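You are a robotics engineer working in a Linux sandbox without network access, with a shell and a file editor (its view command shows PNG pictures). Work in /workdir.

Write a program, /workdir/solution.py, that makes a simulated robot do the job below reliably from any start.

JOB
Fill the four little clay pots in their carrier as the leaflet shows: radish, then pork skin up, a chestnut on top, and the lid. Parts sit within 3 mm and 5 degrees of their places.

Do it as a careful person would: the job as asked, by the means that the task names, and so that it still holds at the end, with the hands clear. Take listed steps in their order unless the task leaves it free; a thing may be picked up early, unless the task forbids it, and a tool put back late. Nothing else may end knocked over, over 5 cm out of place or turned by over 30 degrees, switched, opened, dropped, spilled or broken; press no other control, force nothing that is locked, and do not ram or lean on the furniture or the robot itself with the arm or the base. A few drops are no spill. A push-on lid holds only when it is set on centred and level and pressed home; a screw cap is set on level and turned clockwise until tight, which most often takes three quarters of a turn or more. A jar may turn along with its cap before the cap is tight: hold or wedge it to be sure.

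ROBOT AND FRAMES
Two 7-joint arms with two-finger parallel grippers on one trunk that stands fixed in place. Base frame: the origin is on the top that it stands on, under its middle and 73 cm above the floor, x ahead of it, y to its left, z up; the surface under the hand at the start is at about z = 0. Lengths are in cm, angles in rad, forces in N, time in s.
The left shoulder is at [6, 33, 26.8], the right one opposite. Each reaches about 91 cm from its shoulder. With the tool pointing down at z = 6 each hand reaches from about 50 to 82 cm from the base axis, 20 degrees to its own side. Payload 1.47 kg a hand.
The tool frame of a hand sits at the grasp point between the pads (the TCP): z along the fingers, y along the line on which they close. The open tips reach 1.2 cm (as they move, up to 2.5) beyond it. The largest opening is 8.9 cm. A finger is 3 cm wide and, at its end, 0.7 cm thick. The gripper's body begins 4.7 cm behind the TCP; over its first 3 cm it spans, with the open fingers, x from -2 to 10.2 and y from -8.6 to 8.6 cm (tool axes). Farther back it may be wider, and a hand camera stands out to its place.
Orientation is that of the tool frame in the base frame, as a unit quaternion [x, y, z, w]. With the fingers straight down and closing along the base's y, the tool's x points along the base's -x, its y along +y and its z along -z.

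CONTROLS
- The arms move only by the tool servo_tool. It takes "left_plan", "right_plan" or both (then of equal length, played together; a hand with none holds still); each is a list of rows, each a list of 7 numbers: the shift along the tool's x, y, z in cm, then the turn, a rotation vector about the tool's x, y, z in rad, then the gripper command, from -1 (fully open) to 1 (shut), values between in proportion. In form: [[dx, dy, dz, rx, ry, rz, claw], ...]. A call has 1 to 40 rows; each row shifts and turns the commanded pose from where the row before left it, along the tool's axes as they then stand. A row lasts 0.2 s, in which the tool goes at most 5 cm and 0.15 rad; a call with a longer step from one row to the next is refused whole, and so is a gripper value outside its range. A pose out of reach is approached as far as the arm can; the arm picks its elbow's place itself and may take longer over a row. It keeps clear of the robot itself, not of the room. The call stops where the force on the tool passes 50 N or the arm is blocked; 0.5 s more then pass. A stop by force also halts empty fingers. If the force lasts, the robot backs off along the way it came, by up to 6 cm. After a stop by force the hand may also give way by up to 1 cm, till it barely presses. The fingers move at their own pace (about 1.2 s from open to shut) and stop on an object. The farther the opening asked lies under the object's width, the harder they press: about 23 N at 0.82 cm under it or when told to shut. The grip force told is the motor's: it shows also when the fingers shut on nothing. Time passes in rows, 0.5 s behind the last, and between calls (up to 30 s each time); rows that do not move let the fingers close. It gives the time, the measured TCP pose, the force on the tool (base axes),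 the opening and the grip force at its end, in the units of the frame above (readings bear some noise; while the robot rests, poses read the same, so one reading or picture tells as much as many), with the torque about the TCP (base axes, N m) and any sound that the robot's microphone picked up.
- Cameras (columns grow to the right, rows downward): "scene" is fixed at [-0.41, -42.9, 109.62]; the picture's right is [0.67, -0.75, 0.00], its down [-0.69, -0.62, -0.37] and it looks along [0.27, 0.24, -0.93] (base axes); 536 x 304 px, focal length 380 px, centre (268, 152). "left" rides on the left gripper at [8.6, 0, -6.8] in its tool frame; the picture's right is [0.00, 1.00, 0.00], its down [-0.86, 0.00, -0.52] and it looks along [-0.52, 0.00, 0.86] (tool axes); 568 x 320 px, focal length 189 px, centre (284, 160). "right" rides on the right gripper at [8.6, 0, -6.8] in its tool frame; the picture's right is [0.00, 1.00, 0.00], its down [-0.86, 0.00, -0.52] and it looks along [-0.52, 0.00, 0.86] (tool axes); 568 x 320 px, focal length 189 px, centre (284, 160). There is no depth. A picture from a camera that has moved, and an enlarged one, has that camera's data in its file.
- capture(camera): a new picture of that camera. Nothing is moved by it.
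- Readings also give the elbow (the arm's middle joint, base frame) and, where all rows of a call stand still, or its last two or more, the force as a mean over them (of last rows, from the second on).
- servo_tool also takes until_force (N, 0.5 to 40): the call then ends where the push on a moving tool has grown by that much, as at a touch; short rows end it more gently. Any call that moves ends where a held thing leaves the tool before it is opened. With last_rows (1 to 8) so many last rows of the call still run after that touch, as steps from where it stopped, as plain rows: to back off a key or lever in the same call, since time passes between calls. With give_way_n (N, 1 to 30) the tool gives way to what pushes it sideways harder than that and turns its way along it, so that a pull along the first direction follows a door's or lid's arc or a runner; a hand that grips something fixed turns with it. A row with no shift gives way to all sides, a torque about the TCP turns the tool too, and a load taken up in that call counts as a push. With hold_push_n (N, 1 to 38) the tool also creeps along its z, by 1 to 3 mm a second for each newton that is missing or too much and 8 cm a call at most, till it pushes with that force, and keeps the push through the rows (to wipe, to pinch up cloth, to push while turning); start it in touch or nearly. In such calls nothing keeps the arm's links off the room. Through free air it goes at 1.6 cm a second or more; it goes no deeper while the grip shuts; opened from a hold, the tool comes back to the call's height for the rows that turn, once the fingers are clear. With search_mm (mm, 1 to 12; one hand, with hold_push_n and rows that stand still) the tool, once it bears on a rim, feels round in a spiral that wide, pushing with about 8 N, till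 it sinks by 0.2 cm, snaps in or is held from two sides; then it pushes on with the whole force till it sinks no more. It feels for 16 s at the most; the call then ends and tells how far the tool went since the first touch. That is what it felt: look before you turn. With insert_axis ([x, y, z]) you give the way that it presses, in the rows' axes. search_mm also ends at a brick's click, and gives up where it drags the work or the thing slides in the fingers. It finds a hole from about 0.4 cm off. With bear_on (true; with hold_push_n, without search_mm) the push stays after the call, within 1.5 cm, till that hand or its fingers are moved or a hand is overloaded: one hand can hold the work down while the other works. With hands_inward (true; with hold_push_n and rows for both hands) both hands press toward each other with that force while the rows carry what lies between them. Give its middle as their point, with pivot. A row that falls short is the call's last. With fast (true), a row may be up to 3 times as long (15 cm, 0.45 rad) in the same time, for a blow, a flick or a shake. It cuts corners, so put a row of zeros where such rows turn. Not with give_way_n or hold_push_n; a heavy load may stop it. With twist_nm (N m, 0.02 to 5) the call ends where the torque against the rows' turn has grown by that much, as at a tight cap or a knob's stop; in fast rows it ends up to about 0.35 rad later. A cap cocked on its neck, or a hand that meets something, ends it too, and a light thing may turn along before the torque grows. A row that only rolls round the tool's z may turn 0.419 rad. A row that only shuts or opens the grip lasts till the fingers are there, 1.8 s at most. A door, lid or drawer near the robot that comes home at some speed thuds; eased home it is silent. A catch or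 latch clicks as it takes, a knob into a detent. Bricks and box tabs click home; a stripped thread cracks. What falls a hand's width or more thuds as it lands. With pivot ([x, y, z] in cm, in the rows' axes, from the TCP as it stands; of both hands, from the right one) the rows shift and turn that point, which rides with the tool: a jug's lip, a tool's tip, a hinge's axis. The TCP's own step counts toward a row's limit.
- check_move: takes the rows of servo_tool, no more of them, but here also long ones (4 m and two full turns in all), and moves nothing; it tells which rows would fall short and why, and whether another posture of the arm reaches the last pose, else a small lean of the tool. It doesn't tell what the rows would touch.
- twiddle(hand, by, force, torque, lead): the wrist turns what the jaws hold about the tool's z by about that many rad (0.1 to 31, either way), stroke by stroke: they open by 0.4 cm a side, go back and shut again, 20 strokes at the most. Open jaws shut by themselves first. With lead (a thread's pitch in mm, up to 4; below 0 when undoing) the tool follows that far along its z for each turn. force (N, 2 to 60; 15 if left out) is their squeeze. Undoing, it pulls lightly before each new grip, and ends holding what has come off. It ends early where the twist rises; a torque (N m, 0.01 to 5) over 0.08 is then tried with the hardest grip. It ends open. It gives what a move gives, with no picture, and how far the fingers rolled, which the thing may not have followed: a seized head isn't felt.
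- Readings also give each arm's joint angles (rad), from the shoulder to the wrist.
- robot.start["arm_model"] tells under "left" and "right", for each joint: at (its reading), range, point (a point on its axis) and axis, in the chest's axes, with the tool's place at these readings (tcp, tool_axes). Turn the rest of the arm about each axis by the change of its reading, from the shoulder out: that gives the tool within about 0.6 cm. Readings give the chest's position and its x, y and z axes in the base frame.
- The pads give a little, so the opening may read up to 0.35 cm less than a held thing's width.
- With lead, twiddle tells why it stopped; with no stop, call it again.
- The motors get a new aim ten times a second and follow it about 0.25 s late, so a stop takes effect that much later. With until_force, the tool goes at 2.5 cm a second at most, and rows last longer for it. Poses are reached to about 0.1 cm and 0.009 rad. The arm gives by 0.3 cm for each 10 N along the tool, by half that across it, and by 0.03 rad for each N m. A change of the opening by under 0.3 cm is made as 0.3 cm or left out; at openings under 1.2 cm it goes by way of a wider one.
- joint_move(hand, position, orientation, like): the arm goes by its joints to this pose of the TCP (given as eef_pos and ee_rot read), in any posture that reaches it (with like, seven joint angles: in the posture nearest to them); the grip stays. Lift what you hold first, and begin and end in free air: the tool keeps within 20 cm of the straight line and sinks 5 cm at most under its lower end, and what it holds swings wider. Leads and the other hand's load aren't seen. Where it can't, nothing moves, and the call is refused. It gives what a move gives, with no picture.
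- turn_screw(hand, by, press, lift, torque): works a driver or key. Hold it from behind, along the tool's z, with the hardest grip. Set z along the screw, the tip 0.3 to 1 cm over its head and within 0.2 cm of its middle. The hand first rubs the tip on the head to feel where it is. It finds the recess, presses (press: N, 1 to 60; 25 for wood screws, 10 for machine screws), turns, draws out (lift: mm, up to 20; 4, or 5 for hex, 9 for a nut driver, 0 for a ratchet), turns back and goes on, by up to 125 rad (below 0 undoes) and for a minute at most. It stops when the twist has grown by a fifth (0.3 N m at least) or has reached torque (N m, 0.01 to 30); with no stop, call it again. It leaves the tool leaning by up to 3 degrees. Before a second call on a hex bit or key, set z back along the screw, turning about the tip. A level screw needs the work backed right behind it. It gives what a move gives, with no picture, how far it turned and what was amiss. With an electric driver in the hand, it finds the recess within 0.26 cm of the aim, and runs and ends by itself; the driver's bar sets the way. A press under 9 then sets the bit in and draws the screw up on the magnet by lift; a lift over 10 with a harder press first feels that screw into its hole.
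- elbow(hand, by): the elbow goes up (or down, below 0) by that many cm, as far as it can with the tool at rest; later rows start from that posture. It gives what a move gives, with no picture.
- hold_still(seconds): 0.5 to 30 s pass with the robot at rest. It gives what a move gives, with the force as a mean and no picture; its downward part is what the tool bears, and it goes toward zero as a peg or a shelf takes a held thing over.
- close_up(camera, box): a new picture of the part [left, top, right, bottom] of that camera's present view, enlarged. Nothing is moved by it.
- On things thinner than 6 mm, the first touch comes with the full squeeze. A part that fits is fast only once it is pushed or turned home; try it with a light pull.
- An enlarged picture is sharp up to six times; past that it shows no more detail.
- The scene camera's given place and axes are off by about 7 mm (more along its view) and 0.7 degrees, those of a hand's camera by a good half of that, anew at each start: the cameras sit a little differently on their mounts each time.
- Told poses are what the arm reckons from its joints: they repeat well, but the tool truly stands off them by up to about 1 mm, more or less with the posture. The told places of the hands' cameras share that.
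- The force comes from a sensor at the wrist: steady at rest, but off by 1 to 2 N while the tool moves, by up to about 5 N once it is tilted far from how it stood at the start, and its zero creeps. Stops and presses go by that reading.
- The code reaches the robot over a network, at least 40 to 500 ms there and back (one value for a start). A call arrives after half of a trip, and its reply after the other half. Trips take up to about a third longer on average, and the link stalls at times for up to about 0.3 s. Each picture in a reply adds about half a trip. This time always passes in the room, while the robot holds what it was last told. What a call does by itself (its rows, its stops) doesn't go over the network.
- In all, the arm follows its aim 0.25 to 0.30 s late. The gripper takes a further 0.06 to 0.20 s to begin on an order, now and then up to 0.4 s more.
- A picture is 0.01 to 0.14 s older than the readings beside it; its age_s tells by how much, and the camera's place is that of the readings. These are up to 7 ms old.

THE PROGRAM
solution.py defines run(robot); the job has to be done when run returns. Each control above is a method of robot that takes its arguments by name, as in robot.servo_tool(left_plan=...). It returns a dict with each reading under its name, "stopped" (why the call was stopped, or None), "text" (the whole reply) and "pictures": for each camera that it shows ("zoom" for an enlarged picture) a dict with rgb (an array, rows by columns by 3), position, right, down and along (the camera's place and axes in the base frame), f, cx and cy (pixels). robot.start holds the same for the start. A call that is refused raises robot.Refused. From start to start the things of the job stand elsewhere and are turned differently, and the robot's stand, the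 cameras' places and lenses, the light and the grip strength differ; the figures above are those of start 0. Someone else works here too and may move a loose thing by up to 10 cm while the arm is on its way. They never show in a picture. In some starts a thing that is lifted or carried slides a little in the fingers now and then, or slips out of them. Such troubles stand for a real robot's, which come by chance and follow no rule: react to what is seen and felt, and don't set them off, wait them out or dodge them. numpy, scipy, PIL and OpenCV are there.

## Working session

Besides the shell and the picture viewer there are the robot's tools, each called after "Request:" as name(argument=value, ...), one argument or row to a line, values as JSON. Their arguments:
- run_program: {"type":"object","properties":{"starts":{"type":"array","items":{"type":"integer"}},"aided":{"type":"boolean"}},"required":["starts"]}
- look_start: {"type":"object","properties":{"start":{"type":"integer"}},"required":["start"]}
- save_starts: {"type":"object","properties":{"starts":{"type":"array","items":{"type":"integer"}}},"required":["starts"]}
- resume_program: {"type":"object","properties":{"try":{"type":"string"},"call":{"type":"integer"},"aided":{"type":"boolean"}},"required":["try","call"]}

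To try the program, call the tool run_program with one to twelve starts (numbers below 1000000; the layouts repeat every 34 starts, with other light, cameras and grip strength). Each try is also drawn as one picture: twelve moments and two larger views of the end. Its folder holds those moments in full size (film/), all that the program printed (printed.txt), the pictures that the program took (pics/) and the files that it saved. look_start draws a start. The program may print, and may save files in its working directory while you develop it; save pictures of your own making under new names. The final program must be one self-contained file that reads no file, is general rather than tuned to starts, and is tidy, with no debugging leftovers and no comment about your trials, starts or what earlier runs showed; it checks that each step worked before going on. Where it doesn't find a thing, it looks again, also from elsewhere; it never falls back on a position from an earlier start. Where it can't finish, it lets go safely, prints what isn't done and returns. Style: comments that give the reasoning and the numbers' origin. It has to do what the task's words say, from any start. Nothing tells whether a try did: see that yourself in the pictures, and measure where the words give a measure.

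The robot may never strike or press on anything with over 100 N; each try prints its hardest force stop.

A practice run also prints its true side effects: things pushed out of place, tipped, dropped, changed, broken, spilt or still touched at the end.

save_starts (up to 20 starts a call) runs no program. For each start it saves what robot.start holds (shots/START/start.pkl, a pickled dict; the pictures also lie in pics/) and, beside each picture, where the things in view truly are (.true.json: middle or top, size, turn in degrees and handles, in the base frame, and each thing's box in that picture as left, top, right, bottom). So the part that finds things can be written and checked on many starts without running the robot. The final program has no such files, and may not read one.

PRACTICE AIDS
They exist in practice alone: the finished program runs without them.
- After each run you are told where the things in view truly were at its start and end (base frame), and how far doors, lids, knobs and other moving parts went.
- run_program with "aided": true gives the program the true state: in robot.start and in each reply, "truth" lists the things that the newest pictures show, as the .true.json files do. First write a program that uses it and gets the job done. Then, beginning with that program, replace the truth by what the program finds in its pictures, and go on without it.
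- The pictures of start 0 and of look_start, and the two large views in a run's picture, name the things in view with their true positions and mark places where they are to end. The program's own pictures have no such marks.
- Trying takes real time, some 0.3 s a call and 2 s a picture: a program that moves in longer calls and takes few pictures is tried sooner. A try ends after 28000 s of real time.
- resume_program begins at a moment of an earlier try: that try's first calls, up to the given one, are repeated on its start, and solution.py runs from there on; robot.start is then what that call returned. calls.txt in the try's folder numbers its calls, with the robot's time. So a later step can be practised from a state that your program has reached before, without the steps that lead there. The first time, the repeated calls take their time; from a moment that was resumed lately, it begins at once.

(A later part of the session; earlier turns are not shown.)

Request:
run_program(
  starts=[200,201,202,203,204,205,206,207,208,209],
)

```text
start 200: the program ran to its end; ended at 2041 s after 1268 calls; force stops 0; side effects: none; picture: runs/050_start200/film.png
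truly, at the start (base frame, cm): bamboo carrier middle [28.5, -4.4, 1.0], turned -94.0 degrees; little clay pot middle [23.8, 14.1, 3.1], turned -20.0 degrees; radish round middle [48.0, 28.3, 1.3], turned -90.0 degrees; braised pork square middle [48.4, -5.7, 1.8], turned -89.0 degrees; glazed chestnut middle [20.3, -51.0, 1.4], turned -76.0 degrees; little clay lid middle [23.2, -30.6, 1.9], turned -59.0 degrees; little clay pot middle [23.3, 28.3, 3.1], turned -110.0 degrees; radish round middle [48.0, 21.1, 1.3], turned -90.0 degrees; braised pork square middle [48.1, -12.3, 1.8], turned -99.0 degrees; glazed chestnut middle [26.1, -49.6, 1.4], turned -26.0 degrees; little clay lid middle [57.7, -40.2, 1.9], turned -83.0 degrees; little clay pot middle [36.9, 13.3, 3.1], turned 0.0 degrees; radish round middle [48.0, 13.9, 1.3], turned -90.0 degrees; braised pork square middle [47.8, -18.9, 1.8], turned -91.0 degrees; glazed chestnut middle [31.9, -48.1, 1.4], turned 24.0 degrees; little clay lid middle [35.7, -22.2, 1.9], turned -86.0 degrees
truly, at the end (base frame, cm): bamboo carrier middle [28.5, -4.4, 1.0], turned -94.0 degrees; little clay pot middle [33.4, -9.8, 4.1], turned -94.0 degrees; radish round middle [34.0, 0.5, 2.4], turned -133.0 degrees; little clay lid middle [33.9, 0.6, 8.5], turned -22.0 degrees; little clay pot middle [33.9, 0.5, 4.1], turned -94.0 degrees; braised pork square middle [23.6, 1.3, 4.4], turned -93.0 degrees; little clay lid middle [22.8, -9.2, 8.5], turned -21.0 degrees; little clay pot middle [23.5, 1.2, 4.1], turned -93.0 degrees; little clay lid middle [23.6, 1.2, 8.5], turned -43.0 degrees; little clay pot middle [22.9, -9.2, 4.1], turned 86.0 degrees; braised pork square middle [33.4, -9.8, 4.4], turned -93.0 degrees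; little clay lid middle [33.4, -9.8, 8.5], turned 16.0 degrees
done [5, 5, 5, 5] time 2040.8 | real 3026 s

start 201: the program ran to its end; ended at 2483 s after 1836 calls; force stops 0; side effects: none; picture: runs/050_start201/film.png
truly, at the start (base frame, cm): bamboo carrier middle [30.5, -19.7, 1.0], turned -89.0 degrees; radish round middle [48.0, 13.3, 1.3], turned -90.0 degrees; braised pork square middle [48.3, -19.3, 1.8], turned -86.0 degrees; glazed chestnut middle [19.4, -64.9, 1.4], turned -80.0 degrees; little clay lid middle [21.4, -38.3, 1.9], turned -82.0 degrees; radish round middle [48.0, 6.1, 1.3], turned -90.0 degrees; braised pork square middle [48.4, -25.9, 1.8], turned -96.0 degrees; glazed chestnut middle [25.2, -63.9, 1.4], turned -30.0 degrees; little clay lid middle [32.9, -51.1, 1.9], turned -97.0 degrees; little clay pot middle [36.6, -1.0, 3.1], turned 7.0 degrees; radish round middle [48.0, -1.1, 1.3], turned -90.0 degrees; braised pork square middle [48.4, -32.5, 1.8], turned -88.0 degrees; glazed chestnut middle [31.1, -62.7, 1.4], turned 20.0 degrees; little clay lid middle [36.1, -38.7, 1.9], turned -93.0 degrees; little clay pot middle [37.4, 13.7, 3.1], turned 7.0 degrees; radish round middle [48.0, -8.3, 1.3], turned -90.0 degrees
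truly, at the end (base frame, cm): bamboo carrier middle [30.5, -19.7, 1.0], turned -89.0 degrees; little clay pot middle [25.2, -14.6, 4.1], turned -89.0 degrees; braised pork square middle [25.4, -25.0, 4.4], turned -90.0 degrees; glazed chestnut middle [35.8, -24.8, 6.6], turned -88.0 degrees; little clay lid middle [35.6, -14.4, 8.5], turned -38.0 degrees; little clay pot middle [35.6, -14.4, 4.1], turned 91.0 degrees; braised pork square middle [35.8, -24.9, 4.4], turned -89.0 degrees; little clay lid middle [35.7, -24.7, 8.5], turned 141.0 degrees; little clay pot middle [25.4, -24.9, 4.1], turned 90.0 degrees; radish round middle [35.8, -24.8, 2.4], turned -85.0 degrees; little clay lid middle [25.2, -14.5, 8.5], turned -38.0 degrees; little clay pot middle [35.8, -24.8, 4.1], turned -89.0 degrees; glazed chestnut middle [25.2, -25.0, 6.6], turned -89.0 degrees; little clay lid middle [25.3, -24.9, 8.5], turned 63.0 degrees
done [5, 5, 5, 5] time 2483.1 | real 3909 s

start 202: the program ran to its end; ended at 3494 s after 2317 calls; force stops 0; side effects: none; picture: runs/050_start202/film.png
truly, at the start (base frame, cm): bamboo carrier middle [29.8, -10.9, 1.0], turned -89.0 degrees; radish round middle [48.0, 23.3, 1.3], turned -90.0 degrees; braised pork square middle [49.3, -9.6, 1.8], turned -86.0 degrees; glazed chestnut middle [29.0, -51.6, 1.4], turned -99.0 degrees; little clay lid middle [26.9, -27.8, 1.9], turned -89.0 degrees; little clay pot middle [11.1, 19.9, 3.1], turned 64.0 degrees; radish round middle [48.0, 16.1, 1.3], turned -90.0 degrees; braised pork square middle [49.3, -16.2, 1.8], turned -96.0 degrees; glazed chestnut middle [34.9, -52.6, 1.4], turned -49.0 degrees; little clay lid middle [30.3, -41.1, 1.9], turned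 -11.0 degrees; little clay pot middle [37.8, 9.4, 3.1], turned -3.0 degrees; radish round middle [48.0, 8.9, 1.3], turned -90.0 degrees; braised pork square middle [49.3, -22.8, 1.8], turned -88.0 degrees; glazed chestnut middle [40.8, -53.5, 1.4], turned 1.0 degrees; little clay lid middle [39.7, -27.6, 1.9], turned -90.0 degrees; little clay pot middle [29.8, 23.9, 3.1], turned -1.0 degrees
truly, at the end (base frame, cm): bamboo carrier middle [29.8, -10.9, 1.0], turned -89.0 degrees; little clay pot middle [35.1, -16.1, 4.1], turned 91.0 degrees; little clay lid middle [35.0, -5.7, 8.5], turned -60.0 degrees; little clay pot middle [34.9, -5.7, 4.1], turned 91.0 degrees; little clay lid middle [35.2, -16.1, 8.5], turned 37.0 degrees; little clay pot middle [24.6, -16.3, 4.1], turned -89.0 degrees; little clay lid middle [42.1, -33.9, 2.1], turned 112.0 degrees
done [5, 4, 5, 5] time 3493.6 | real 5066 s

start 203: the program ran to its end; ended at 2279 s after 1715 calls; force stops 0; side effects: none; picture: runs/050_start203/film.png
truly, at the start (base frame, cm): bamboo carrier middle [30.4, -9.4, 1.0], turned -85.0 degrees; little clay pot middle [25.3, 8.5, 3.1], turned -10.0 degrees; radish round middle [48.0, 23.3, 1.3], turned -90.0 degrees; braised pork square middle [47.9, -9.9, 1.8], turned -88.0 degrees; glazed chestnut middle [32.0, -55.8, 1.4], turned -69.0 degrees; little clay lid middle [18.8, -26.9, 1.9], turned -96.0 degrees; radish round middle [48.0, 16.1, 1.3], turned -90.0 degrees; braised pork square middle [47.6, -16.5, 1.8], turned -98.0 degrees; glazed chestnut middle [37.5, -53.7, 1.4], turned -19.0 degrees; little clay lid middle [18.3, -40.0, 1.9], turned -153.0 degrees; little clay pot middle [37.2, 10.0, 3.1], turned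 -1.0 degrees; radish round middle [48.0, 8.9, 1.3], turned -90.0 degrees; braised pork square middle [47.4, -23.1, 1.8], turned -90.0 degrees; glazed chestnut middle [43.1, -51.5, 1.4], turned 31.0 degrees; little clay lid middle [35.2, -29.1, 1.9], turned -88.0 degrees; little clay pot middle [33.4, 25.1, 3.1], turned 155.0 degrees
truly, at the end (base frame, cm): bamboo carrier middle [30.4, -9.4, 1.0], turned -85.0 degrees; little clay pot middle [36.0, -14.2, 4.1], turned 95.0 degrees; radish round middle [35.1, -3.7, 2.4], turned -129.0 degrees; glazed chestnut middle [32.0, -55.8, 1.4], turned -69.0 degrees; little clay lid middle [18.8, -26.9, 1.9], turned -96.0 degrees; little clay pot middle [35.1, -3.7, 4.1], turned 95.0 degrees; radish round middle [36.1, -14.1, 2.4], turned -127.0 degrees; braised pork square middle [17.4, -17.7, 1.7], turned -152.0 degrees; glazed chestnut middle [37.5, -53.7, 1.4], turned -19.0 degrees; little clay lid middle [18.3, -40.0, 1.9], turned -153.0 degrees; little clay pot middle [25.7, -15.1, 4.1], turned -85.0 degrees; braised pork square middle [25.7, -15.1, 4.4], turned -85.0 degrees; glazed chestnut middle [43.1, -51.5, 1.4], turned 31.0 degrees; little clay lid middle [35.2, -29.1, 1.9], turned -88.0 degrees; little clay pot middle [24.7, -4.7, 4.1], turned 95.0 degrees; radish round middle [25.7, -15.0, 2.4], turned -83.0 degrees
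done [2, 3, 3, 3] time 2278.9 | real 3248 s

start 204: the program ran to its end; ended at 1961 s after 1069 calls; force stops 0; side effects: none; picture: runs/050_start204/film.png
truly, at the start (base frame, cm): bamboo carrier middle [30.2, -19.1, 1.0], turned -93.0 degrees; radish round middle [48.0, 13.3, 1.3], turned -90.0 degrees; braised pork square middle [49.0, -22.6, 1.8], turned -86.0 degrees; glazed chestnut middle [26.3, -60.3, 1.4], turned -95.0 degrees; little clay lid middle [27.1, -36.8, 1.9], turned -88.0 degrees; little clay pot middle [13.6, 15.4, 3.1], turned 54.0 degrees; radish round middle [48.0, 6.1, 1.3], turned -90.0 degrees; braised pork square middle [49.0, -29.2, 1.8], turned -96.0 degrees; glazed chestnut middle [32.2, -60.9, 1.4], turned -45.0 degrees; little clay lid middle [16.8, -37.2, 1.9], turned -93.0 degrees; little clay pot middle [37.3, 0.1, 3.1], turned 10.0 degrees; radish round middle [48.0, -1.1, 1.3], turned -90.0 degrees; braised pork square middle [49.0, -35.8, 1.8], turned -88.0 degrees; glazed chestnut middle [38.2, -61.3, 1.4], turned 5.0 degrees; little clay lid middle [39.1, -36.1, 1.9], turned -89.0 degrees; little clay pot middle [34.0, 15.7, 3.1], turned -133.0 degrees
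truly, at the end (base frame, cm): bamboo carrier middle [30.2, -19.1, 1.0], turned -93.0 degrees; little clay pot middle [35.2, -24.7, 4.1], turned -93.0 degrees; glazed chestnut middle [26.3, -60.3, 1.4], turned -95.0 degrees; little clay lid middle [27.1, -36.8, 1.9], turned -88.0 degrees; little clay pot middle [35.7, -14.1, 4.1], turned 88.0 degrees; braised pork square middle [25.5, -23.0, 4.8], turned 53.0 degrees; glazed chestnut middle [32.2, -60.9, 1.4], turned -45.0 degrees; little clay lid middle [16.8, -37.2, 1.9], turned -93.0 degrees; little clay pot middle [24.8, -24.0, 4.1], turned 87.0 degrees; braised pork square middle [49.0, -35.8, 1.8], turned -88.0 degrees; glazed chestnut middle [38.2, -61.3, 1.4], turned 5.0 degrees; little clay lid middle [39.1, -36.1, 1.9], turned -89.0 degrees; little clay pot middle [25.4, -13.6, 4.1], turned -93.0 degrees; radish round middle [24.8, -23.9, 2.4], turned -119.0 degrees; braised pork square middle [48.9, -42.4, 1.8], turned -93.0 degrees; glazed chestnut middle [44.0, -61.6, 1.4], turned 55.0 degrees
done [2, 1, 2, 3] time 1961.3 | real 2603 s

start 205: the program ran to its end; ended at 2948 s after 2140 calls; force stops 0; side effects: none; picture: runs/050_start205/film.png
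truly, at the start (base frame, cm): bamboo carrier middle [28.2, -9.5, 1.0], turned -93.0 degrees; little clay pot middle [25.3, 8.7, 3.1], turned -9.0 degrees; radish round middle [48.0, 23.3, 1.3], turned -90.0 degrees; braised pork square middle [47.2, -11.0, 1.8], turned -85.0 degrees; glazed chestnut middle [23.9, -53.5, 1.4], turned -91.0 degrees; little clay lid middle [20.6, -27.7, 1.9], turned -87.0 degrees; little clay pot middle [24.6, 23.6, 3.1], turned -164.0 degrees; radish round middle [48.0, 16.1, 1.3], turned -90.0 degrees; braised pork square middle [47.3, -17.6, 1.8], turned -95.0 degrees; glazed chestnut middle [29.8, -53.7, 1.4], turned -41.0 degrees; little clay lid middle [25.2, -40.0, 1.9], turned -11.0 degrees; little clay pot middle [37.2, 9.3, 3.1], turned -1.0 degrees; radish round middle [48.0, 8.9, 1.3], turned -90.0 degrees; braised pork square middle [47.4, -24.2, 1.8], turned -87.0 degrees; glazed chestnut middle [35.8, -53.7, 1.4], turned 9.0 degrees; little clay lid middle [36.9, -27.0, 1.9], turned -87.0 degrees
truly, at the end (base frame, cm): bamboo carrier middle [28.3, -9.5, 1.0], turned -93.0 degrees; little clay pot middle [33.8, -4.6, 4.1], turned 87.0 degrees; braised pork square middle [23.3, -4.1, 4.4], turned -3.0 degrees; glazed chestnut middle [34.9, -2.7, 6.2], turned -122.0 degrees; little clay lid middle [20.6, -27.7, 1.9], turned -87.0 degrees; little clay pot middle [33.2, -15.0, 4.1], turned -93.0 degrees; braised pork square middle [33.6, -5.0, 4.4], turned -94.0 degrees; glazed chestnut middle [33.1, -14.9, 6.6], turned -93.0 degrees; little clay lid middle [25.2, -40.0, 1.9], turned -11.0 degrees; little clay pot middle [22.8, -14.4, 4.1], turned -93.0 degrees; braised pork square middle [22.9, -14.5, 4.4], turned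 -95.0 degrees; glazed chestnut middle [34.2, -34.5, 0.9], turned -174.0 degrees; little clay lid middle [36.9, -27.0, 1.9], turned -87.0 degrees; little clay pot middle [23.3, -4.0, 4.1], turned -93.0 degrees; braised pork square middle [33.3, -15.0, 4.4], turned -94.0 degrees; glazed chestnut middle [23.3, -3.9, 6.6], turned -91.0 degrees
done [4, 3, 3, 4] time 2948.3 | real 4320 s

start 206: the program ran to its end; ended at 1931 s after 1260 calls; force stops 0; side effects: none; picture: runs/050_start206/film.png
truly, at the start (base frame, cm): bamboo carrier middle [30.8, -21.0, 1.0], turned -95.0 degrees; little clay pot middle [18.8, -1.4, 3.1], turned 20.0 degrees; radish round middle [48.0, 13.3, 1.3], turned -90.0 degrees; braised pork square middle [49.3, -19.6, 1.8], turned -86.0 degrees; glazed chestnut middle [25.9, -59.6, 1.4], turned -90.0 degrees; little clay lid middle [21.5, -41.3, 1.9], turned -95.0 degrees; little clay pot middle [12.5, 16.5, 3.1], turned 138.0 degrees; radish round middle [48.0, 6.1, 1.3], turned -90.0 degrees; braised pork square middle [49.3, -26.2, 1.8], turned -96.0 degrees; glazed chestnut middle [31.9, -59.7, 1.4], turned -40.0 degrees; little clay lid middle [34.8, -69.2, 1.9], turned -16.0 degrees; little clay pot middle [33.6, -2.3, 3.1], turned -6.0 degrees; radish round middle [48.0, -1.1, 1.3], turned -90.0 degrees; braised pork square middle [49.3, -32.8, 1.8], turned -88.0 degrees; glazed chestnut middle [37.8, -59.6, 1.4], turned 10.0 degrees; little clay lid middle [36.5, -38.4, 1.9], turned -89.0 degrees
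truly, at the end (base frame, cm): bamboo carrier middle [30.8, -21.0, 1.0], turned -95.0 degrees; little clay pot middle [35.5, -26.7, 4.1], turned 85.0 degrees; braised pork square middle [25.2, -25.8, 4.4], turned -96.0 degrees; little clay lid middle [36.5, -16.3, 8.5], turned -44.0 degrees; little clay pot middle [26.1, -15.4, 4.1], turned 85.0 degrees; glazed chestnut middle [26.0, -15.3, 6.6], turned -95.0 degrees; little clay lid middle [35.4, -26.6, 8.5], turned 47.0 degrees; little clay pot middle [25.2, -25.8, 4.1], turned -95.0 degrees; glazed chestnut middle [36.5, -16.3, 6.6], turned -94.0 degrees; little clay lid middle [26.0, -15.3, 8.5], turned -38.0 degrees; little clay pot middle [36.5, -16.3, 4.1], turned 85.0 degrees; glazed chestnut middle [25.2, -25.7, 6.6], turned -96.0 degrees; little clay lid middle [25.2, -25.7, 8.5], turned 176.0 degrees
done [5, 5, 5, 5] time 1930.8 | real 2835 s

start 207: the program ran to its end; ended at 2595 s after 1608 calls; force stops 0; side effects: none; picture: runs/050_start207/film.png
truly, at the start (base frame, cm): bamboo carrier middle [28.7, -21.0, 1.0], turned -86.0 degrees; radish round middle [48.0, 13.3, 1.3], turned -90.0 degrees; braised pork square middle [48.3, -20.7, 1.8], turned -89.0 degrees; glazed chestnut middle [23.4, -62.6, 1.4], turned -91.0 degrees; little clay lid middle [31.3, -50.5, 1.9], turned 106.0 degrees; radish round middle [48.0, 6.1, 1.3], turned -90.0 degrees; braised pork square middle [47.9, -27.3, 1.8], turned -99.0 degrees; glazed chestnut middle [29.3, -62.8, 1.4], turned -41.0 degrees; little clay lid middle [12.5, -46.9, 1.9], turned -69.0 degrees; little clay pot middle [36.2, -1.9, 3.1], turned -6.0 degrees; radish round middle [48.0, -1.1, 1.3], turned -90.0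 degrees; braised pork square middle [47.5, -33.9, 1.8], turned -91.0 degrees; glazed chestnut middle [35.3, -62.8, 1.4], turned 9.0 degrees; little clay lid middle [33.3, -38.5, 1.9], turned -80.0 degrees; little clay pot middle [35.0, 12.1, 3.1], turned 6.0 degrees; radish round middle [48.0, -8.3, 1.3], turned -90.0 degrees
truly, at the end (base frame, cm): bamboo carrier middle [28.7, -21.0, 1.0], turned -86.0 degrees; little clay pot middle [34.3, -25.9, 4.1], turned 94.0 degrees; glazed chestnut middle [33.5, -15.4, 6.6], turned -85.0 degrees; little clay lid middle [33.6, -15.5, 8.5], turned 173.0 degrees; little clay pot middle [23.2, -16.2, 4.1], turned 95.0 degrees; braised pork square middle [23.8, -26.6, 4.4], turned 4.0 degrees; glazed chestnut middle [23.1, -16.2, 6.6], turned -85.0 degrees; little clay lid middle [34.2, -25.8, 8.5], turned 23.0 degrees; little clay pot middle [23.9, -26.5, 4.1], turned -86.0 degrees; radish round middle [23.9, -26.5, 2.4], turned -122.0 degrees; braised pork square middle [23.3, -16.2, 4.4], turned -85.0 degrees; little clay lid middle [23.2, -16.3, 8.5], turned -25.0 degrees; little clay pot middle [33.6, -15.4, 4.1], turned -86.0 degrees; braised pork square middle [34.2, -25.9, 4.4], turned -86.0 degrees; little clay lid middle [23.9, -26.5, 8.5], turned -136.0 degrees
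done [5, 5, 5, 5] time 2595.1 | real 3822 s

start 208: the program ran to its end; ended at 2624 s after 1905 calls; force stops 0; side effects: none; picture: runs/050_start208/film.png
truly, at the start (base frame, cm): bamboo carrier middle [31.1, -9.8, 1.0], turned -89.0 degrees; radish round middle [48.0, 23.3, 1.3], turned -90.0 degrees; braised pork square middle [48.6, -10.3, 1.8], turned -90.0 degrees; glazed chestnut middle [28.6, -54.5, 1.4], turned -89.0 degrees; little clay lid middle [17.9, -32.8, 1.9], turned -84.0 degrees; little clay pot middle [21.0, 19.7, 3.1], turned -100.0 degrees; radish round middle [48.0, 16.1, 1.3], turned -90.0 degrees; braised pork square middle [48.2, -16.9, 1.8], turned -100.0 degrees; glazed chestnut middle [34.6, -54.5, 1.4], turned -39.0 degrees; little clay lid middle [29.1, -42.0, 1.9], turned -94.0 degrees; little clay pot middle [35.0, 13.8, 3.1], turned -6.0 degrees; radish round middle [48.0, 8.9, 1.3], turned -90.0 degrees; braised pork square middle [47.7, -23.5, 1.8], turned -92.0 degrees; glazed chestnut middle [40.5, -54.3, 1.4], turned 11.0 degrees; little clay lid middle [34.9, -26.7, 1.9], turned -83.0 degrees; radish round middle [48.0, 1.7, 1.3], turned -90.0 degrees
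truly, at the end (base frame, cm): bamboo carrier middle [31.1, -9.8, 1.0], turned -89.0 degrees; little clay pot middle [36.4, -14.9, 4.1], turned 90.0 degrees; braised pork square middle [36.2, -4.5, 4.4], turned -89.0 degrees; glazed chestnut middle [36.2, -4.5, 6.6], turned -89.0 degrees; little clay lid middle [17.9, -32.8, 1.9], turned -84.0 degrees; little clay pot middle [36.3, -4.6, 4.1], turned -89.0 degrees; radish round middle [25.9, -4.6, 2.4], turned -128.0 degrees; braised pork square middle [25.9, -4.6, 4.4], turned -90.0 degrees; glazed chestnut middle [25.9, -4.7, 6.6], turned -91.0 degrees; little clay lid middle [29.1, -42.0, 1.9], turned -94.0 degrees; little clay pot middle [26.0, -15.1, 4.1], turned -90.0 degrees; braised pork square middle [26.1, -15.0, 4.4], turned -90.0 degrees; glazed chestnut middle [23.5, -15.2, 4.4], turned -64.0 degrees; little clay lid middle [34.9, -26.7, 1.9], turned -83.0 degrees; little clay pot middle [25.9, -4.6, 4.1], turned 91.0 degrees; braised pork square middle [36.4, -14.9, 4.4], turned -89.0 degrees
done [3, 4, 4, 4] time 2623.5 | real 3824 s

start 209: the program ran to its end; ended at 2747 s after 1954 calls; force stops 0; side effects: none; picture: runs/050_start209/film.png
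truly, at the start (base frame, cm): bamboo carrier middle [23.8, -14.5, 1.0], turned -84.0 degrees; little clay pot middle [16.2, 6.3, 3.1], turned -14.0 degrees; radish round middle [43.0, 18.3, 1.3], turned -90.0 degrees; braised pork square middle [43.8, -16.1, 1.8], turned -87.0 degrees; glazed chestnut middle [20.4, -57.5, 1.4], turned -98.0 degrees; little clay lid middle [20.1, -33.9, 1.9], turned -76.0 degrees; little clay pot middle [4.2, 17.7, 3.1], turned -92.0 degrees; radish round middle [43.0, 11.1, 1.3], turned -90.0 degrees; braised pork square middle [43.6, -22.7, 1.8], turned -97.0 degrees; glazed chestnut middle [26.3, -58.4, 1.4], turned -48.0 degrees; little clay lid middle [19.6, -47.4, 1.9], turned -94.0 degrees; little clay pot middle [31.1, 3.6, 3.1], turned 1.0 degrees; radish round middle [43.0, 3.9, 1.3], turned -90.0 degrees; braised pork square middle [43.4, -29.3, 1.8], turned -89.0 degrees; glazed chestnut middle [32.2, -59.1, 1.4], turned 2.0 degrees; little clay lid middle [33.8, -32.5, 1.9], turned -95.0 degrees
truly, at the end (base frame, cm): bamboo carrier middle [23.8, -14.5, 1.0], turned -84.0 degrees; little clay pot middle [29.5, -19.1, 4.1], turned -84.0 degrees; radish round middle [28.4, -8.8, 2.4], turned -134.0 degrees; braised pork square middle [18.2, -9.9, 4.4], turned -84.0 degrees; glazed chestnut middle [30.9, -8.9, 4.4], turned -89.0 degrees; little clay lid middle [20.1, -33.9, 1.9], turned -76.0 degrees; little clay pot middle [28.4, -8.9, 4.1], turned 96.0 degrees; radish round middle [29.5, -19.1, 2.4], turned -74.0 degrees; braised pork square middle [19.3, -20.3, 4.4], turned -85.0 degrees; glazed chestnut middle [28.5, -8.8, 6.6], turned -84.0 degrees; little clay lid middle [19.6, -47.4, 1.9], turned -94.0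 degrees; little clay pot middle [19.1, -20.3, 4.1], turned 96.0 degrees; radish round middle [18.0, -9.9, 2.4], turned -128.0 degrees; braised pork square middle [28.3, -8.9, 4.4], turned -85.0 degrees; glazed chestnut middle [18.0, -9.9, 6.6], turned -87.0 degrees; little clay lid middle [33.8, -32.5, 1.9], turned -95.0 degrees
truly, parts that move: red cake box inner wall turns from 90 (shut) to 0 (open) degrees: 0 at the start, 0 to 0 on the way, 0 at the end; red cake box right front ear turns from 90 (shut) to 0 (open) degrees: -0 at the start, -0 to -0 on the way, -0 at the end
done [3, 4, 4, 4] time 2747.2 | real 4015 s
```

```bash
cd /workdir; for s in 200 201 202 203 204; do echo "--- $s"; grep -E "DROP|LIFT|^finds|^closer|SETBACK|CORRECT|stays .* cm" runs/050_start$s/log.txt | grep -v "slipped out" | sed 's/Trying again: //; s/SETBACK/S/' | cut -c1-100 | awk '{k=$0; gsub(/[-0-9.]+/,"",k); c[k]++; if(c[k]<=3 || /DROP|LIFT/) print}' | head -36; done
```

```text
--- 200
closer radish(47.21,5.55,0.60|-71 t1 s0.89) 324
placed radish(33.66,0.52,1.60|-95 t0 s1.00) shift 0.25 yaw 0.0 CORRECT
DROP pork middle 442 [ 0.4 -0.6 10.1] [27.8 -4.7 10.1] [2, 3, 2, 3]
finds None
closer pork(27.78,-4.55,2.00|-179 t3 s0.81) 290
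LIFT 1 pot(22.84,-9.30,1.07|-94 t0 s0.89)
closer pot(25.74,17.92,7.26|95 t175 s0.51) 926
closer pot(25.95,17.73,0.06|-80 t0 s0.81) 1088
finds None
finds None
closer pork(27.75,-4.61,1.99|91 t1 s0.71) 280
LIFT 3 pot(23.54,1.06,1.06|-94 t0 s0.88)
closer pot(37.05,13.68,0.07|80 t0 s0.85) 1104
closer pork(27.79,-4.65,1.98|-89 t1 s0.77) 313
finds pork(22.73,-9.17,3.10|-92 t0 s0.86)
placed pork(22.66,-9.22,3.10|-2 t0 s0.86) shift 0.23 yaw 1.1 CORRECT
finds pork(23.47,1.22,3.10|-92 t0 s0.89)
DROP chestnut gap 904 [-0.2  6.2  9.8] [34.6 -4.5  9.8] [3, 4, 4, 4]
closer chestnut(42.75,-3.27,-0.06|-90 t3 s0.85) 324
closer lid(31.29,-22.26,0.05|14 t0 s0.72) 736
DROP lid pot 1076 [ 1.3 -3.7 11.2] [24.6 -5.4 11.2] [4, 4, 5, 5]
closer lid(25.54,-6.04,7.17|1 t2 s0.74) 718
closer lid(38.91,-27.31,0.02|-37 t0 s0.78) 736
placed chestnut(22.61,-9.48,5.70|-99 t0 s0.96) shift 0.38 yaw 5.9 CORRECT
--- 201
DROP radish middle 231 [-0.6  0.3  9.6] [ 30.7 -19.1   9.6] [1, 2, 1, 1]
finds None
finds None
finds None
closer radish(30.60,-19.24,2.06|-64 t2 s0.80) 277
LIFT 2 pot(35.43,-14.36,1.07|-87 t0 s0.85)
closer pot(27.99,2.31,0.11|100 t0 s0.80) 1108
closer radish(30.64,-19.25,2.10|-155 t1 s0.80) 296
LIFT 3 pot(25.13,-14.72,1.11|-89 t0 s0.87)
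closer pot(37.89,7.25,0.12|120 t0 s0.81) 1119
closer radish(30.63,-19.25,2.09|-88 t1 s0.83) 294
DROP pork notch 727 [-0.6  9.4 10.2] [ 39.9 -18.9  10.2] [2, 3, 2, 2]
closer pork(39.85,-18.79,1.97|178 t3 s0.78) 263
LIFT 2 pot(35.52,-14.40,1.06|-89 t0 s0.86)
closer pot(26.02,3.38,0.09|-70 t0 s0.72) 1066
closer pork(39.86,-18.84,1.97|88 t2 s0.79) 314
closer pork(40.00,-3.69,-0.02|32 t2 s0.76) 324
DROP chestnut notch 1026 [-8.5 -0.6  9.9] [ 29.7 -11.2   9.9] [3, 3, 4, 3]
closer chestnut(29.34,-11.14,1.98|84 t4 s0.83) 301
LIFT 3 pot(25.09,-14.57,1.05|-89 t0 s0.85)
closer chestnut(29.40,-11.11,1.94|85 t2 s0.83) 324
closer chestnut(36.01,-1.47,-0.04|104 t1 s0.86) 324
placed chestnut(25.30,-24.94,5.70|-86 t0 s0.96) shift 0.06 yaw 3.1 CORRECT
closer lid(35.06,-36.75,0.05|-43 t0 s0.78) 736
DROP lid pot 1443 [ 8.2 -7.7 10.9] [ 22.9 -28.   10.9] [4, 4, 5, 5]
closer lid(18.68,-32.36,3.73|-157 t179 s0.65) 709
S 1509 found no way to take the lid
S 1518 the left arm did not get there (None)
closer lid(18.60,-32.44,3.75|123 t179 s0.56) 450
placed chestnut(25.39,-24.42,5.70|-88 t0 s0.96) shift 0.60 yaw 1.3 CORRECT
finds chestnut(25.43,-24.35,5.70|-85 t0 s0.95)
placed chestnut(25.43,-24.34,5.70|-85 t0 s0.95) shift 0.68 yaw 3.6 CORRECT
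finds chestnut(25.49,-24.31,5.70|-84 t0 s0.97)
finds chestnut(25.16,-25.05,5.70|-87 t0 s0.95)
S 1686 found no way to look at the lid
S 1706 the lid does not lie as it seemed to
--- 202
DROP radish notch 290 [ 0.4 -8.7  9.6] [ 21.1 -11.4   9.6] [1, 2, 1, 1]
finds None
closer radish(21.04,-11.09,4.06|-26 t72 s0.87) 290
LIFT 3 pot(24.59,-5.72,1.07|-89 t0 s0.85)
closer pot(35.06,11.13,0.11|-50 t0 s0.69) 1124
closer radish(21.06,-11.09,4.07|-99 t72 s0.82) 324
closer radish(18.97,7.08,0.12|-152 t1 s0.82) 324
finds None
DROP pork middle 646 [ 0.8 -0.1 10.2] [ 29.7 -11.7  10.2] [2, 3, 2, 3]
finds None
closer pork(29.72,-11.65,1.95|99 t2 s0.75) 295
LIFT 0 pot(35.15,-16.04,1.09|-89 t0 s0.90)
closer pot(25.95,11.14,0.08|-60 t0 s0.80) 1060
closer pork(29.72,-11.63,1.96|9 t2 s0.80) 307
LIFT 1 pot(24.70,-16.25,1.09|-89 t0 s0.87)
closer pot(37.08,8.12,0.08|90 t0 s0.80) 1076
closer pork(30.82,-11.44,3.21|99 t64 s0.62) 310
finds pork(24.80,-16.00,3.10|-88 t0 s0.80)
placed pork(24.81,-15.97,3.10|-87 t0 s0.80) shift 0.20 yaw 1.4 CORRECT
placed radish(35.32,-15.96,1.60|-90 t0 s1.00) shift 0.19 yaw 0.0 CORRECT
DROP chestnut notch 1092 [-8.4  0.6  9.8] [30.3 -2.5  9.8] [3, 3, 4, 3]
closer chestnut(30.63,-1.76,1.90|-35 t6 s0.73) 280
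LIFT 2 pot(35.00,-5.57,1.11|-89 t1 s0.84)
closer chestnut(30.57,-1.79,1.92|-38 t5 s0.81) 310
closer chestnut(40.01,5.11,-0.09|-37 t3 s0.83) 324
finds chestnut(34.97,-5.55,5.70|-88 t0 s0.94)
DROP lid pot 1450 [ 3.2 -2.2 11.1] [ 27.7 -14.2  11.1] [5, 4, 5, 5]
closer lid(27.69,-14.13,7.23|86 t4 s0.68) 723
closer lid(42.26,-33.83,0.26|-22 t4 s0.84) 735
S 1543 the lid does not lie as it seemed to
closer lid(42.23,-33.83,0.24|-68 t4 s0.79) 736
S 1587 the lid does not lie as it seemed to
S 1602 the lid does not stand upright in the open
S 1639 the lid does not stand upright in the open
S 1677 the lid does not stand upright in the open
S 1723 found no way to look round a lost part
--- 203
DROP radish pot 204 [ 4.5 -4.1  9.7] [ 26.9 -14.2   9.7] [1, 1, 1, 1]
finds radish(26.47,-14.41,1.60|-85 t0 s0.99)
placed radish(26.40,-14.42,1.60|-85 t0 s1.00) shift 0.84 yaw 0.0 CORRECT
placed radish(25.82,-15.13,1.60|-85 t0 s0.99) shift 0.18 yaw 0.0 CORRECT
DROP pork notch 397 [-0.5 -8.6 10.3] [21.8 -9.8 10.3] [2, 2, 2, 3]
finds None
closer pork(24.84,-5.01,8.68|79 t83 s0.53) 324
S 518 a pork is still lost
closer pork(27.14,-13.00,8.83|123 t67 s0.55) 251
S 567 a pork is still lost
closer pork(24.33,-13.36,8.41|-129 t85 s0.56) 293
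S 589 the fingers find no room round the pork
S 645 a pork is still lost
S 696 the pork does not stand upright in the open
S 696 found no way to look round a lost part
S 769 the pork does not lie as it seemed to
S 842 the pork does not lie as it seemed to
S 864 the fingers find no room round the pork
S 870 found no way to look round a lost part
S 929 the fingers did not get hold of the pork
S 971 the fingers find no room round the pork
S 977 found no way to look round a lost part
S 1098 the fingers did not get hold of the pork
S 1216 the pork does not lie as it seemed to
S 1252 the fingers did not get hold of the pork
S 1331 the pork does not stand upright in the open
S 1677 found no way to look at the pork
--- 204
S 92 the pot does not lie as it seemed to
closer pot(32.37,6.76,0.09|-167 t0 s0.72) 1043
DROP radish pot 316 [6.4 5.8 9.6] [ 35.8 -25.8   9.6] [1, 2, 1, 1]
finds radish(35.46,-25.29,1.60|-93 t0 s1.00)
placed radish(35.49,-25.28,1.60|-92 t0 s1.00) shift 0.81 yaw 0.0 CORRECT
finds radish(24.77,-14.00,1.60|-93 t0 s1.00)
placed radish(24.77,-14.03,1.60|-93 t0 s0.99) shift 0.78 yaw 0.0 CORRECT
DROP pork pot 457 [ 7.3 -4.1 10.2] [ 25.8 -26.2  10.2] [2, 2, 2, 3]
finds None
closer pork(24.58,-24.89,9.10|7 t54 s0.47) 272
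S 492 the radish is not in its place
finds None
S 519 the left arm did not get there (None)
S 538 found no way to look at the radish
S 551 the radish does not stand upright in the open
S 558 found no way to look round a lost part
S 574 found no way to look round a lost part
S 587 found no way to look round a lost part
```

```bash
cd /workdir; for s in 205 206 207 208 209; do echo "--- $s"; grep -E "DROP|LIFT|^finds [a-z]|^closer|SETBACK|CORRECT|stays .* cm" runs/050_start$s/log.txt | grep -v "slipped out\|closer pot" | sed 's/Trying again: //; s/SETBACK/S/' | cut -c1-100 | awk '{k=$0; gsub(/[-0-9.]+/,"",k); c[k]++; if(c[k]<=3 || /DROP|LIFT/) print}' | head -30; done
```

```text
--- 205
placed radish(23.07,-14.41,1.60|-92 t0 s1.00) shift 0.20 yaw 0.0 CORRECT
closer radish(43.60,-5.38,0.05|-76 t0 s0.88) 324
placed radish(23.64,-3.87,1.60|-95 t0 s1.00) shift 0.22 yaw 0.0 CORRECT
DROP radish pot 376 [6.7 5.1 9.6] [ 33.1 -16.4   9.6] [1, 2, 1, 2]
finds radish(33.20,-15.91,1.60|-90 t0 s1.00)
placed radish(33.23,-15.83,1.60|-88 t0 s1.00) shift 0.86 yaw 0.0 CORRECT
DROP pork notch 532 [ 0.1  8.4 10.2] [ 36.6 -10.1  10.2] [2, 2, 2, 3]
closer pork(37.13,-10.01,1.96|-4 t3 s0.76) 262
LIFT 2 pot(33.80,-4.64,1.06|-94 t0 s0.87)
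closer pork(37.08,-10.07,1.94|-4 t0 s0.74) 324
LIFT 0 pot(33.33,-15.07,1.05|-93 t0 s0.86)
closer pork(37.08,-10.09,1.94|-5 t1 s0.73) 324
placed pork(33.04,-15.40,3.10|-92 t0 s0.75) shift 0.48 yaw 1.2 CORRECT
placed pork(33.38,-14.42,3.10|-93 t0 s0.92) shift 0.62 yaw 0.1 CORRECT
DROP chestnut pot 968 [-6.2  6.7 10.1] [35.3 -3.7 10.1] [3, 3, 3, 3]
closer chestnut(34.81,-3.37,5.76|-119 t34 s0.63) 295
S 1009 found no way to take the chestnut
S 1029 found no way to look at the chestnut
closer chestnut(27.13,12.48,-0.06|79 t1 s0.80) 324
S 1172 the chestnut met something on its way down
closer chestnut(35.83,-53.66,0.43|10 t3 s0.78) 324
S 1224 the chestnut does not lie as it seemed to
S 1267 the chestnut met something on its way down
placed pork(22.72,-14.35,3.10|-93 t0 s0.79) shift 0.20 yaw 0.7 CORRECT
S 1419 the chestnut met something on its way down
--- 206
DROP radish notch 247 [-0.4  8.6  9.7] [ 39.4 -21.5   9.7] [1, 1, 1, 1]
closer radish(39.47,-21.43,2.07|-50 t3 s0.76) 263
LIFT 2 pot(36.47,-16.26,1.06|-95 t0 s0.88)
closer radish(39.43,-21.41,2.10|119 t3 s0.71) 280
closer radish(39.07,0.89,0.09|22 t1 s0.77) 324
DROP pork pot 588 [ 6.5 -4.7 10.1] [ 25.5 -27.1  10.1] [2, 2, 2, 2]
finds pork(25.29,-26.99,3.10|-85 t0 s0.84)
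placed pork(25.29,-26.99,3.10|-85 t0 s0.88) shift 1.22 yaw 10.3 CORRECT
S 599 found no way to push the pork
placed pork(25.34,-26.93,3.10|-85 t0 s0.89) shift 1.22 yaw 10.5 CORRECT
DROP chestnut middle 807 [-0.1 -0.5  9.9] [ 30.3 -20.9   9.9] [4, 3, 4, 4]
closer chestnut(29.30,-20.90,1.97|66 t1 s0.83) 253
LIFT 1 pot(25.06,-25.77,1.05|-95 t0 s0.81)
closer chestnut(29.31,-20.91,1.96|66 t2 s0.81) 262
closer chestnut(36.96,-2.96,-0.03|80 t1 s0.87) 324
DROP lid pot 1088 [ 7.5 -7.2 11. ] [ 23.  -27.9  11. ] [4, 4, 5, 5]
closer lid(20.03,-35.81,3.50|-134 t139 s0.59) 688
closer lid(48.31,-48.48,3.43|17 t139 s0.61) 687
closer lid(39.73,-44.64,0.04|145 t0 s0.74) 736
--- 207
DROP radish gap 234 [-5.7 -0.6  9.6] [ 27.8 -15.3   9.6] [1, 1, 1, 1]
closer radish(27.83,-15.34,7.36|-20 t2 s0.88) 324
closer radish(27.06,0.94,0.14|-151 t2 s0.84) 324
closer radish(27.13,0.86,0.15|153 t2 s0.82) 324
DROP pork middle 677 [-0.4 -0.5 10.2] [ 28.2 -20.7  10.2] [2, 3, 3, 3]
closer pork(28.30,-20.66,2.00|-92 t1 s0.76) 282
LIFT 3 pot(23.27,-16.15,1.08|-86 t0 s0.84)
closer pork(28.30,-20.67,2.01|87 t1 s0.81) 324
LIFT 2 pot(33.62,-15.56,1.06|-87 t0 s0.85)
closer pork(28.32,-20.65,2.00|-3 t2 s0.80) 324
finds pork(23.40,-16.16,3.10|-84 t0 s0.87)
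finds pork(33.64,-15.46,3.10|-85 t0 s0.84)
placed chestnut(23.45,-16.27,5.70|-86 t0 s0.94) shift 0.24 yaw 0.1 CORRECT
DROP chestnut middle 1119 [0.1 1.  9.8] [ 29.7 -21.2   9.8] [3, 3, 4, 4]
closer chestnut(29.22,-28.16,3.80|11 t128 s0.79) 250
LIFT 0 pot(34.28,-26.01,1.04|-86 t0 s0.86)
closer chestnut(29.24,-26.33,4.08|-162 t164 s0.77) 308
closer chestnut(41.04,-50.39,1.89|-162 t153 s0.85) 324
placed chestnut(23.93,-26.86,5.70|-86 t0 s0.95) shift 0.21 yaw 0.7 CORRECT
closer lid(12.65,-47.01,0.08|-10 t0 s0.66) 719
--- 208
S 131 the pot does not lie as it seemed to
DROP radish gap 335 [5.  0.5 9.7] [ 31.7 -14.7   9.7] [2, 2, 1, 2]
closer radish(31.79,-14.74,7.30|146 t2 s0.90) 324
closer radish(38.00,12.29,0.09|-48 t2 s0.83) 324
DROP pork middle 490 [-0.4  0.6 10.2] [31.7 -9.4 10.2] [2, 2, 2, 2]
closer pork(31.78,-9.40,1.96|-89 t1 s0.80) 286
LIFT 2 pot(36.25,-4.64,1.09|-89 t0 s0.86)
closer pork(31.69,-9.39,1.97|-178 t2 s0.80) 295
LIFT 0 pot(36.40,-14.95,1.06|-89 t0 s0.89)
closer pork(31.69,-9.38,1.98|2 t1 s0.80) 303
placed radish(26.07,-15.22,1.60|-84 t0 s0.74) shift 0.19 yaw 0.0 CORRECT
placed radish(25.81,-14.90,1.60|-85 t0 s1.00) shift 0.25 yaw 0.0 CORRECT
DROP chestnut pot 962 [ 4.2 -6.5  9.9] [ 24.7 -14.1   9.9] [3, 3, 4, 4]
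closer chestnut(25.37,-5.28,7.68|116 t139 s0.59) 324
placed pork(26.23,-14.97,3.10|-88 t0 s0.87) shift 0.27 yaw 1.3 CORRECT
S 1062 a chestnut is still lost
S 1082 the chestnut does not stand upright in the open
S 1100 the chestnut does not stand upright in the open
S 1118 the chestnut does not stand upright in the open
closer chestnut(25.91,-4.77,5.72|-90 t6 s0.80) 216
S 1157 the fingers find no room round the chestnut
closer chestnut(26.26,-12.81,8.15|53 t82 s0.58) 129
S 1260 the fingers find no room round the chestnut
S 1288 the fingers find no room round the chestnut
S 1368 a chestnut is still lost
S 1420 a chestnut is still lost
S 1712 the chestnut does not lie as it seemed to
S 1737 found no way to look at the chestnut
--- 209
DROP radish gap 314 [ 5.7 -0.2  9.5] [ 24.1 -20.3   9.5] [1, 2, 1, 2]
closer radish(24.08,-20.25,7.25|47 t1 s0.89) 324
closer radish(34.00,8.47,0.04|-155 t2 s0.93) 324
DROP pork notch 493 [-8.9  0.2 10.2] [23.2 -5.6 10.2] [2, 2, 2, 3]
closer pork(23.26,-5.55,1.97|-98 t2 s0.75) 309
LIFT 2 pot(28.46,-8.88,1.06|-83 t0 s0.87)
closer pork(23.23,-5.50,1.95|-8 t2 s0.74) 309
closer pork(35.02,1.46,-0.02|61 t2 s0.77) 324
DROP chestnut pot 763 [-4.8  6.9  9.9] [30.2 -9.   9.9] [3, 3, 3, 3]
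closer chestnut(30.10,-8.89,5.53|-105 t45 s0.60) 294
placed pork(28.34,-8.66,3.10|-84 t0 s0.79) shift 0.23 yaw 0.4 CORRECT
S 916 a chestnut is still lost
S 956 the chestnut does not stand upright in the open
S 996 a chestnut is still lost
S 1037 a chestnut is still lost
S 1084 the chestnut does not lie as it seemed to
S 1121 the chestnut does not lie as it seemed to
S 1152 the chestnut does not lie as it seemed to
S 1178 the chestnut does not stand upright in the open
S 1484 the chestnut does not stand upright in the open
S 1678 found no way to take the chestnut
closer chestnut(17.55,-9.24,7.55|-174 t137 s0.56) 324
closer chestnut(17.73,-9.57,6.58|-54 t65 s0.52) 226
S 1774 the fingers find no room round the chestnut
S 1853 the fingers find no room round the chestnut
S 1882 the fingers find no room round the chestnut
```

```bash
cd /workdir; awk '/DROP lid/{f=1} f' runs/050_start202/log.txt | grep -v "aside [lr]\|now \[" | cut -c1-150 | head -42; echo; awk '/DROP pork/{f=1} f' runs/050_start203/log.txt | grep -v "aside [lr]\|now \[" | cut -c1-150 | head -44
```

```text
DROP lid pot 1450 [ 3.2 -2.2 11.1] [ 27.7 -14.2  11.1] [5, 4, 5, 5]
slip at [ 27.7 -14.1  11.1] 3.59 0.1 None
SETBACK 1451 Trying again: the lid slipped out of the fingers
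missing lid(24.73,-16.27,6.24|-88 t2 s0.49) True
finds None
search lid(27.73,-14.10,10.11|-87 t0 s0.86) lid(27.70,-14.12,7.25|86 t5 s0.64) 482
closer lid(27.69,-14.13,7.23|86 t4 s0.68) 723
gripped lid 1.88 28.1 at [ 27.96 -13.89  11.95]
held lid [-0.01  0.03 -0.04] score 0.67
   STOP 1495 stopped in row 15 (right hand): the force on the tool changed by as much as was asked; the commanded pose now lies on the row's line, as 
search lid(42.50,-33.88,0.00|-89 t0 s0.81) lid(42.26,-33.84,0.24|53 t4 s0.80) 488
closer lid(42.26,-33.83,0.26|-22 t4 s0.84) 735
pot pot(35.07,-16.07,1.06|-90 t0 s0.88) pot(35.17,-16.10,1.05|-89 t0 s0.81)
potoff 5 0.10 0.2
placed lid(35.24,-16.08,6.60|-92 t1 s0.79) shift 0.07 yaw 0.0 
pot pot(24.77,-16.25,1.09|-89 t0 s0.91) pot(24.78,-16.28,1.09|-89 t0 s0.92)
raw chestnut(24.70,-16.38,5.81|-86 t0 s0.95)
potoff 4 0.07 0.1
placed chestnut(24.70,-16.37,5.70|-86 t0 s0.95) shift 0.17 yaw 2.6 
pot pot(24.53,-5.68,1.03|-90 t0 s0.85) pot(24.68,-5.73,1.05|-90 t0 s0.84)
potoff 5 0.17 1.1
placed lid(24.64,-5.66,6.61|-88 t1 s0.77) shift 0.09 yaw 0.0 
== lid 1534 2317.9
stays 0.66
examine lid(42.26,-33.83,0.26|-22 t0 s0.88) lid(42.20,-33.84,0.19|-23 t0 s0.59)
   match 0.96 floor 0.19
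SETBACK 1543 Trying again: the lid does not lie as it seemed to
search lid(42.50,-33.88,0.00|-89 t0 s0.77) lid(42.23,-33.82,0.25|-37 t4 s0.80) 489
closer lid(42.23,-33.83,0.24|-68 t4 s0.79) 736
== lid 1564 2352.0
stays 0.46
stays 0.69
carrier anew carrier(29.78,-10.93,-0.07|-89 t0 s0.72) moved 0.06
pot pot(24.78,-16.28,1.09|-89 t0 s0.91) pot(24.74,-16.24,1.08|-89 t0 s0.94)
potoff 4 0.03 0.1
examine lid(42.23,-33.83,0.24|-68 t0 s0.85) lid(42.25,-33.82,0.22|-71 t0 s0.55)
   match 0.98 floor 0.22
SETBACK 1587 Trying again: the lid does not lie as it seemed to
== lid 1587 2380.1
stays 0.39
stays 0.75
carrier anew carrier(29.79,-10.93,-0.03|-89 t0 s0.70) moved 0.05

DROP pork notch 397 [-0.5 -8.6 10.3] [21.8 -9.8 10.3] [2, 2, 2, 3]
slip at [21.8 -9.8 10.3] 4.4 0.1 None
SETBACK 398 Trying again: the pork slipped out of the fingers
pot pot(25.72,-15.10,1.07|-85 t0 s0.84) pot(25.71,-15.12,1.07|-85 t0 s0.89)
raw pork(25.56,-16.08,3.63|-6 t0 s0.69)
missing pork(25.57,-16.10,3.10|-6 t0 s0.69) True
finds None
search pork(21.82,-9.82,8.99|-8 t0 s0.83) pork(24.92,-5.06,8.49|78 t84 s0.53) 216
closer pork(24.84,-5.01,8.68|79 t83 s0.53) 324
pot pot(25.71,-15.12,1.07|-85 t0 s0.84) pot(25.72,-15.11,1.11|-85 t0 s0.93)
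raw radish(25.71,-15.13,0.06|-85 t0 s1.00)
potoff 2 0.09 0.1
placed radish(25.70,-15.09,1.60|-85 t0 s1.00) shift 0.10 yaw 0.0 
pot pot(24.67,-4.83,1.08|-85 t0 s0.85) pot(24.66,-4.81,1.07|-85 t0 s0.93)
raw pork(24.74,-4.77,3.11|-84 t0 s0.91)
potoff 3 0.08 -0.2
placed pork(24.74,-4.77,3.10|-84 t0 s0.91) shift 0.10 yaw 0.9 
== pork 433 586.4
stays 0.78
examine pork(47.50,-22.95,0.48|-85 t0 s0.86) pork(47.35,-23.07,0.49|-90 t0 s0.82)
   skin 0.14 match 0.96 floor 0.01
gripped pork 3.32 3.8 at [ 47.36 -23.08   3.97]
held pork [ 0.02 -0.   -0.08] score 0.76
stays 0.77
touch False [-0.02  0.04  0.06]
pot pot(25.72,-15.11,1.11|-85 t0 s0.84) pot(25.71,-15.11,1.08|-85 t0 s0.95)
raw pork(25.75,-15.13,3.13|-84 t0 s0.91)
potoff 3 0.08 0.2
placed pork(25.75,-15.13,3.10|-84 t0 s0.91) shift 0.10 yaw 1.2 
== pork 457 619.2
stays 0.75
examine pork(47.00,-29.95,0.48|-85 t0 s0.90) pork(47.10,-29.70,0.50|-5 t0 s0.79)
   skin 0.12 match 0.95 floor 0.02
gripped pork 3.32 5.3 at [ 47.08 -29.7    3.95]
held pork [-0.01  0.   -0.01] score 0.77
stays 0.69
touch False [0.01 0.01 0.09]
pot pot(35.21,-3.87,1.06|-85 t0 s0.89) pot(35.22,-3.84,1.08|-85 t0 s0.89)
raw pork(35.17,-3.87,3.14|-84 t0 s0.89)
potoff 3 0.14 0.3
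gripped pot 7.88 27.5 at [35.19 -3.82  6.71]
held pot [ 0.1  -0.01 -0.07] score 0.73
ALIGN pot(35.12,-3.80,1.09|-85 t0 s0.89) [0.03 0.09 0.01] -0.2
pot pot(35.12,-3.80,1.09|-85 t0 s0.89) pot(35.14,-3.82,1.07|-85 t0 s0.90)
```

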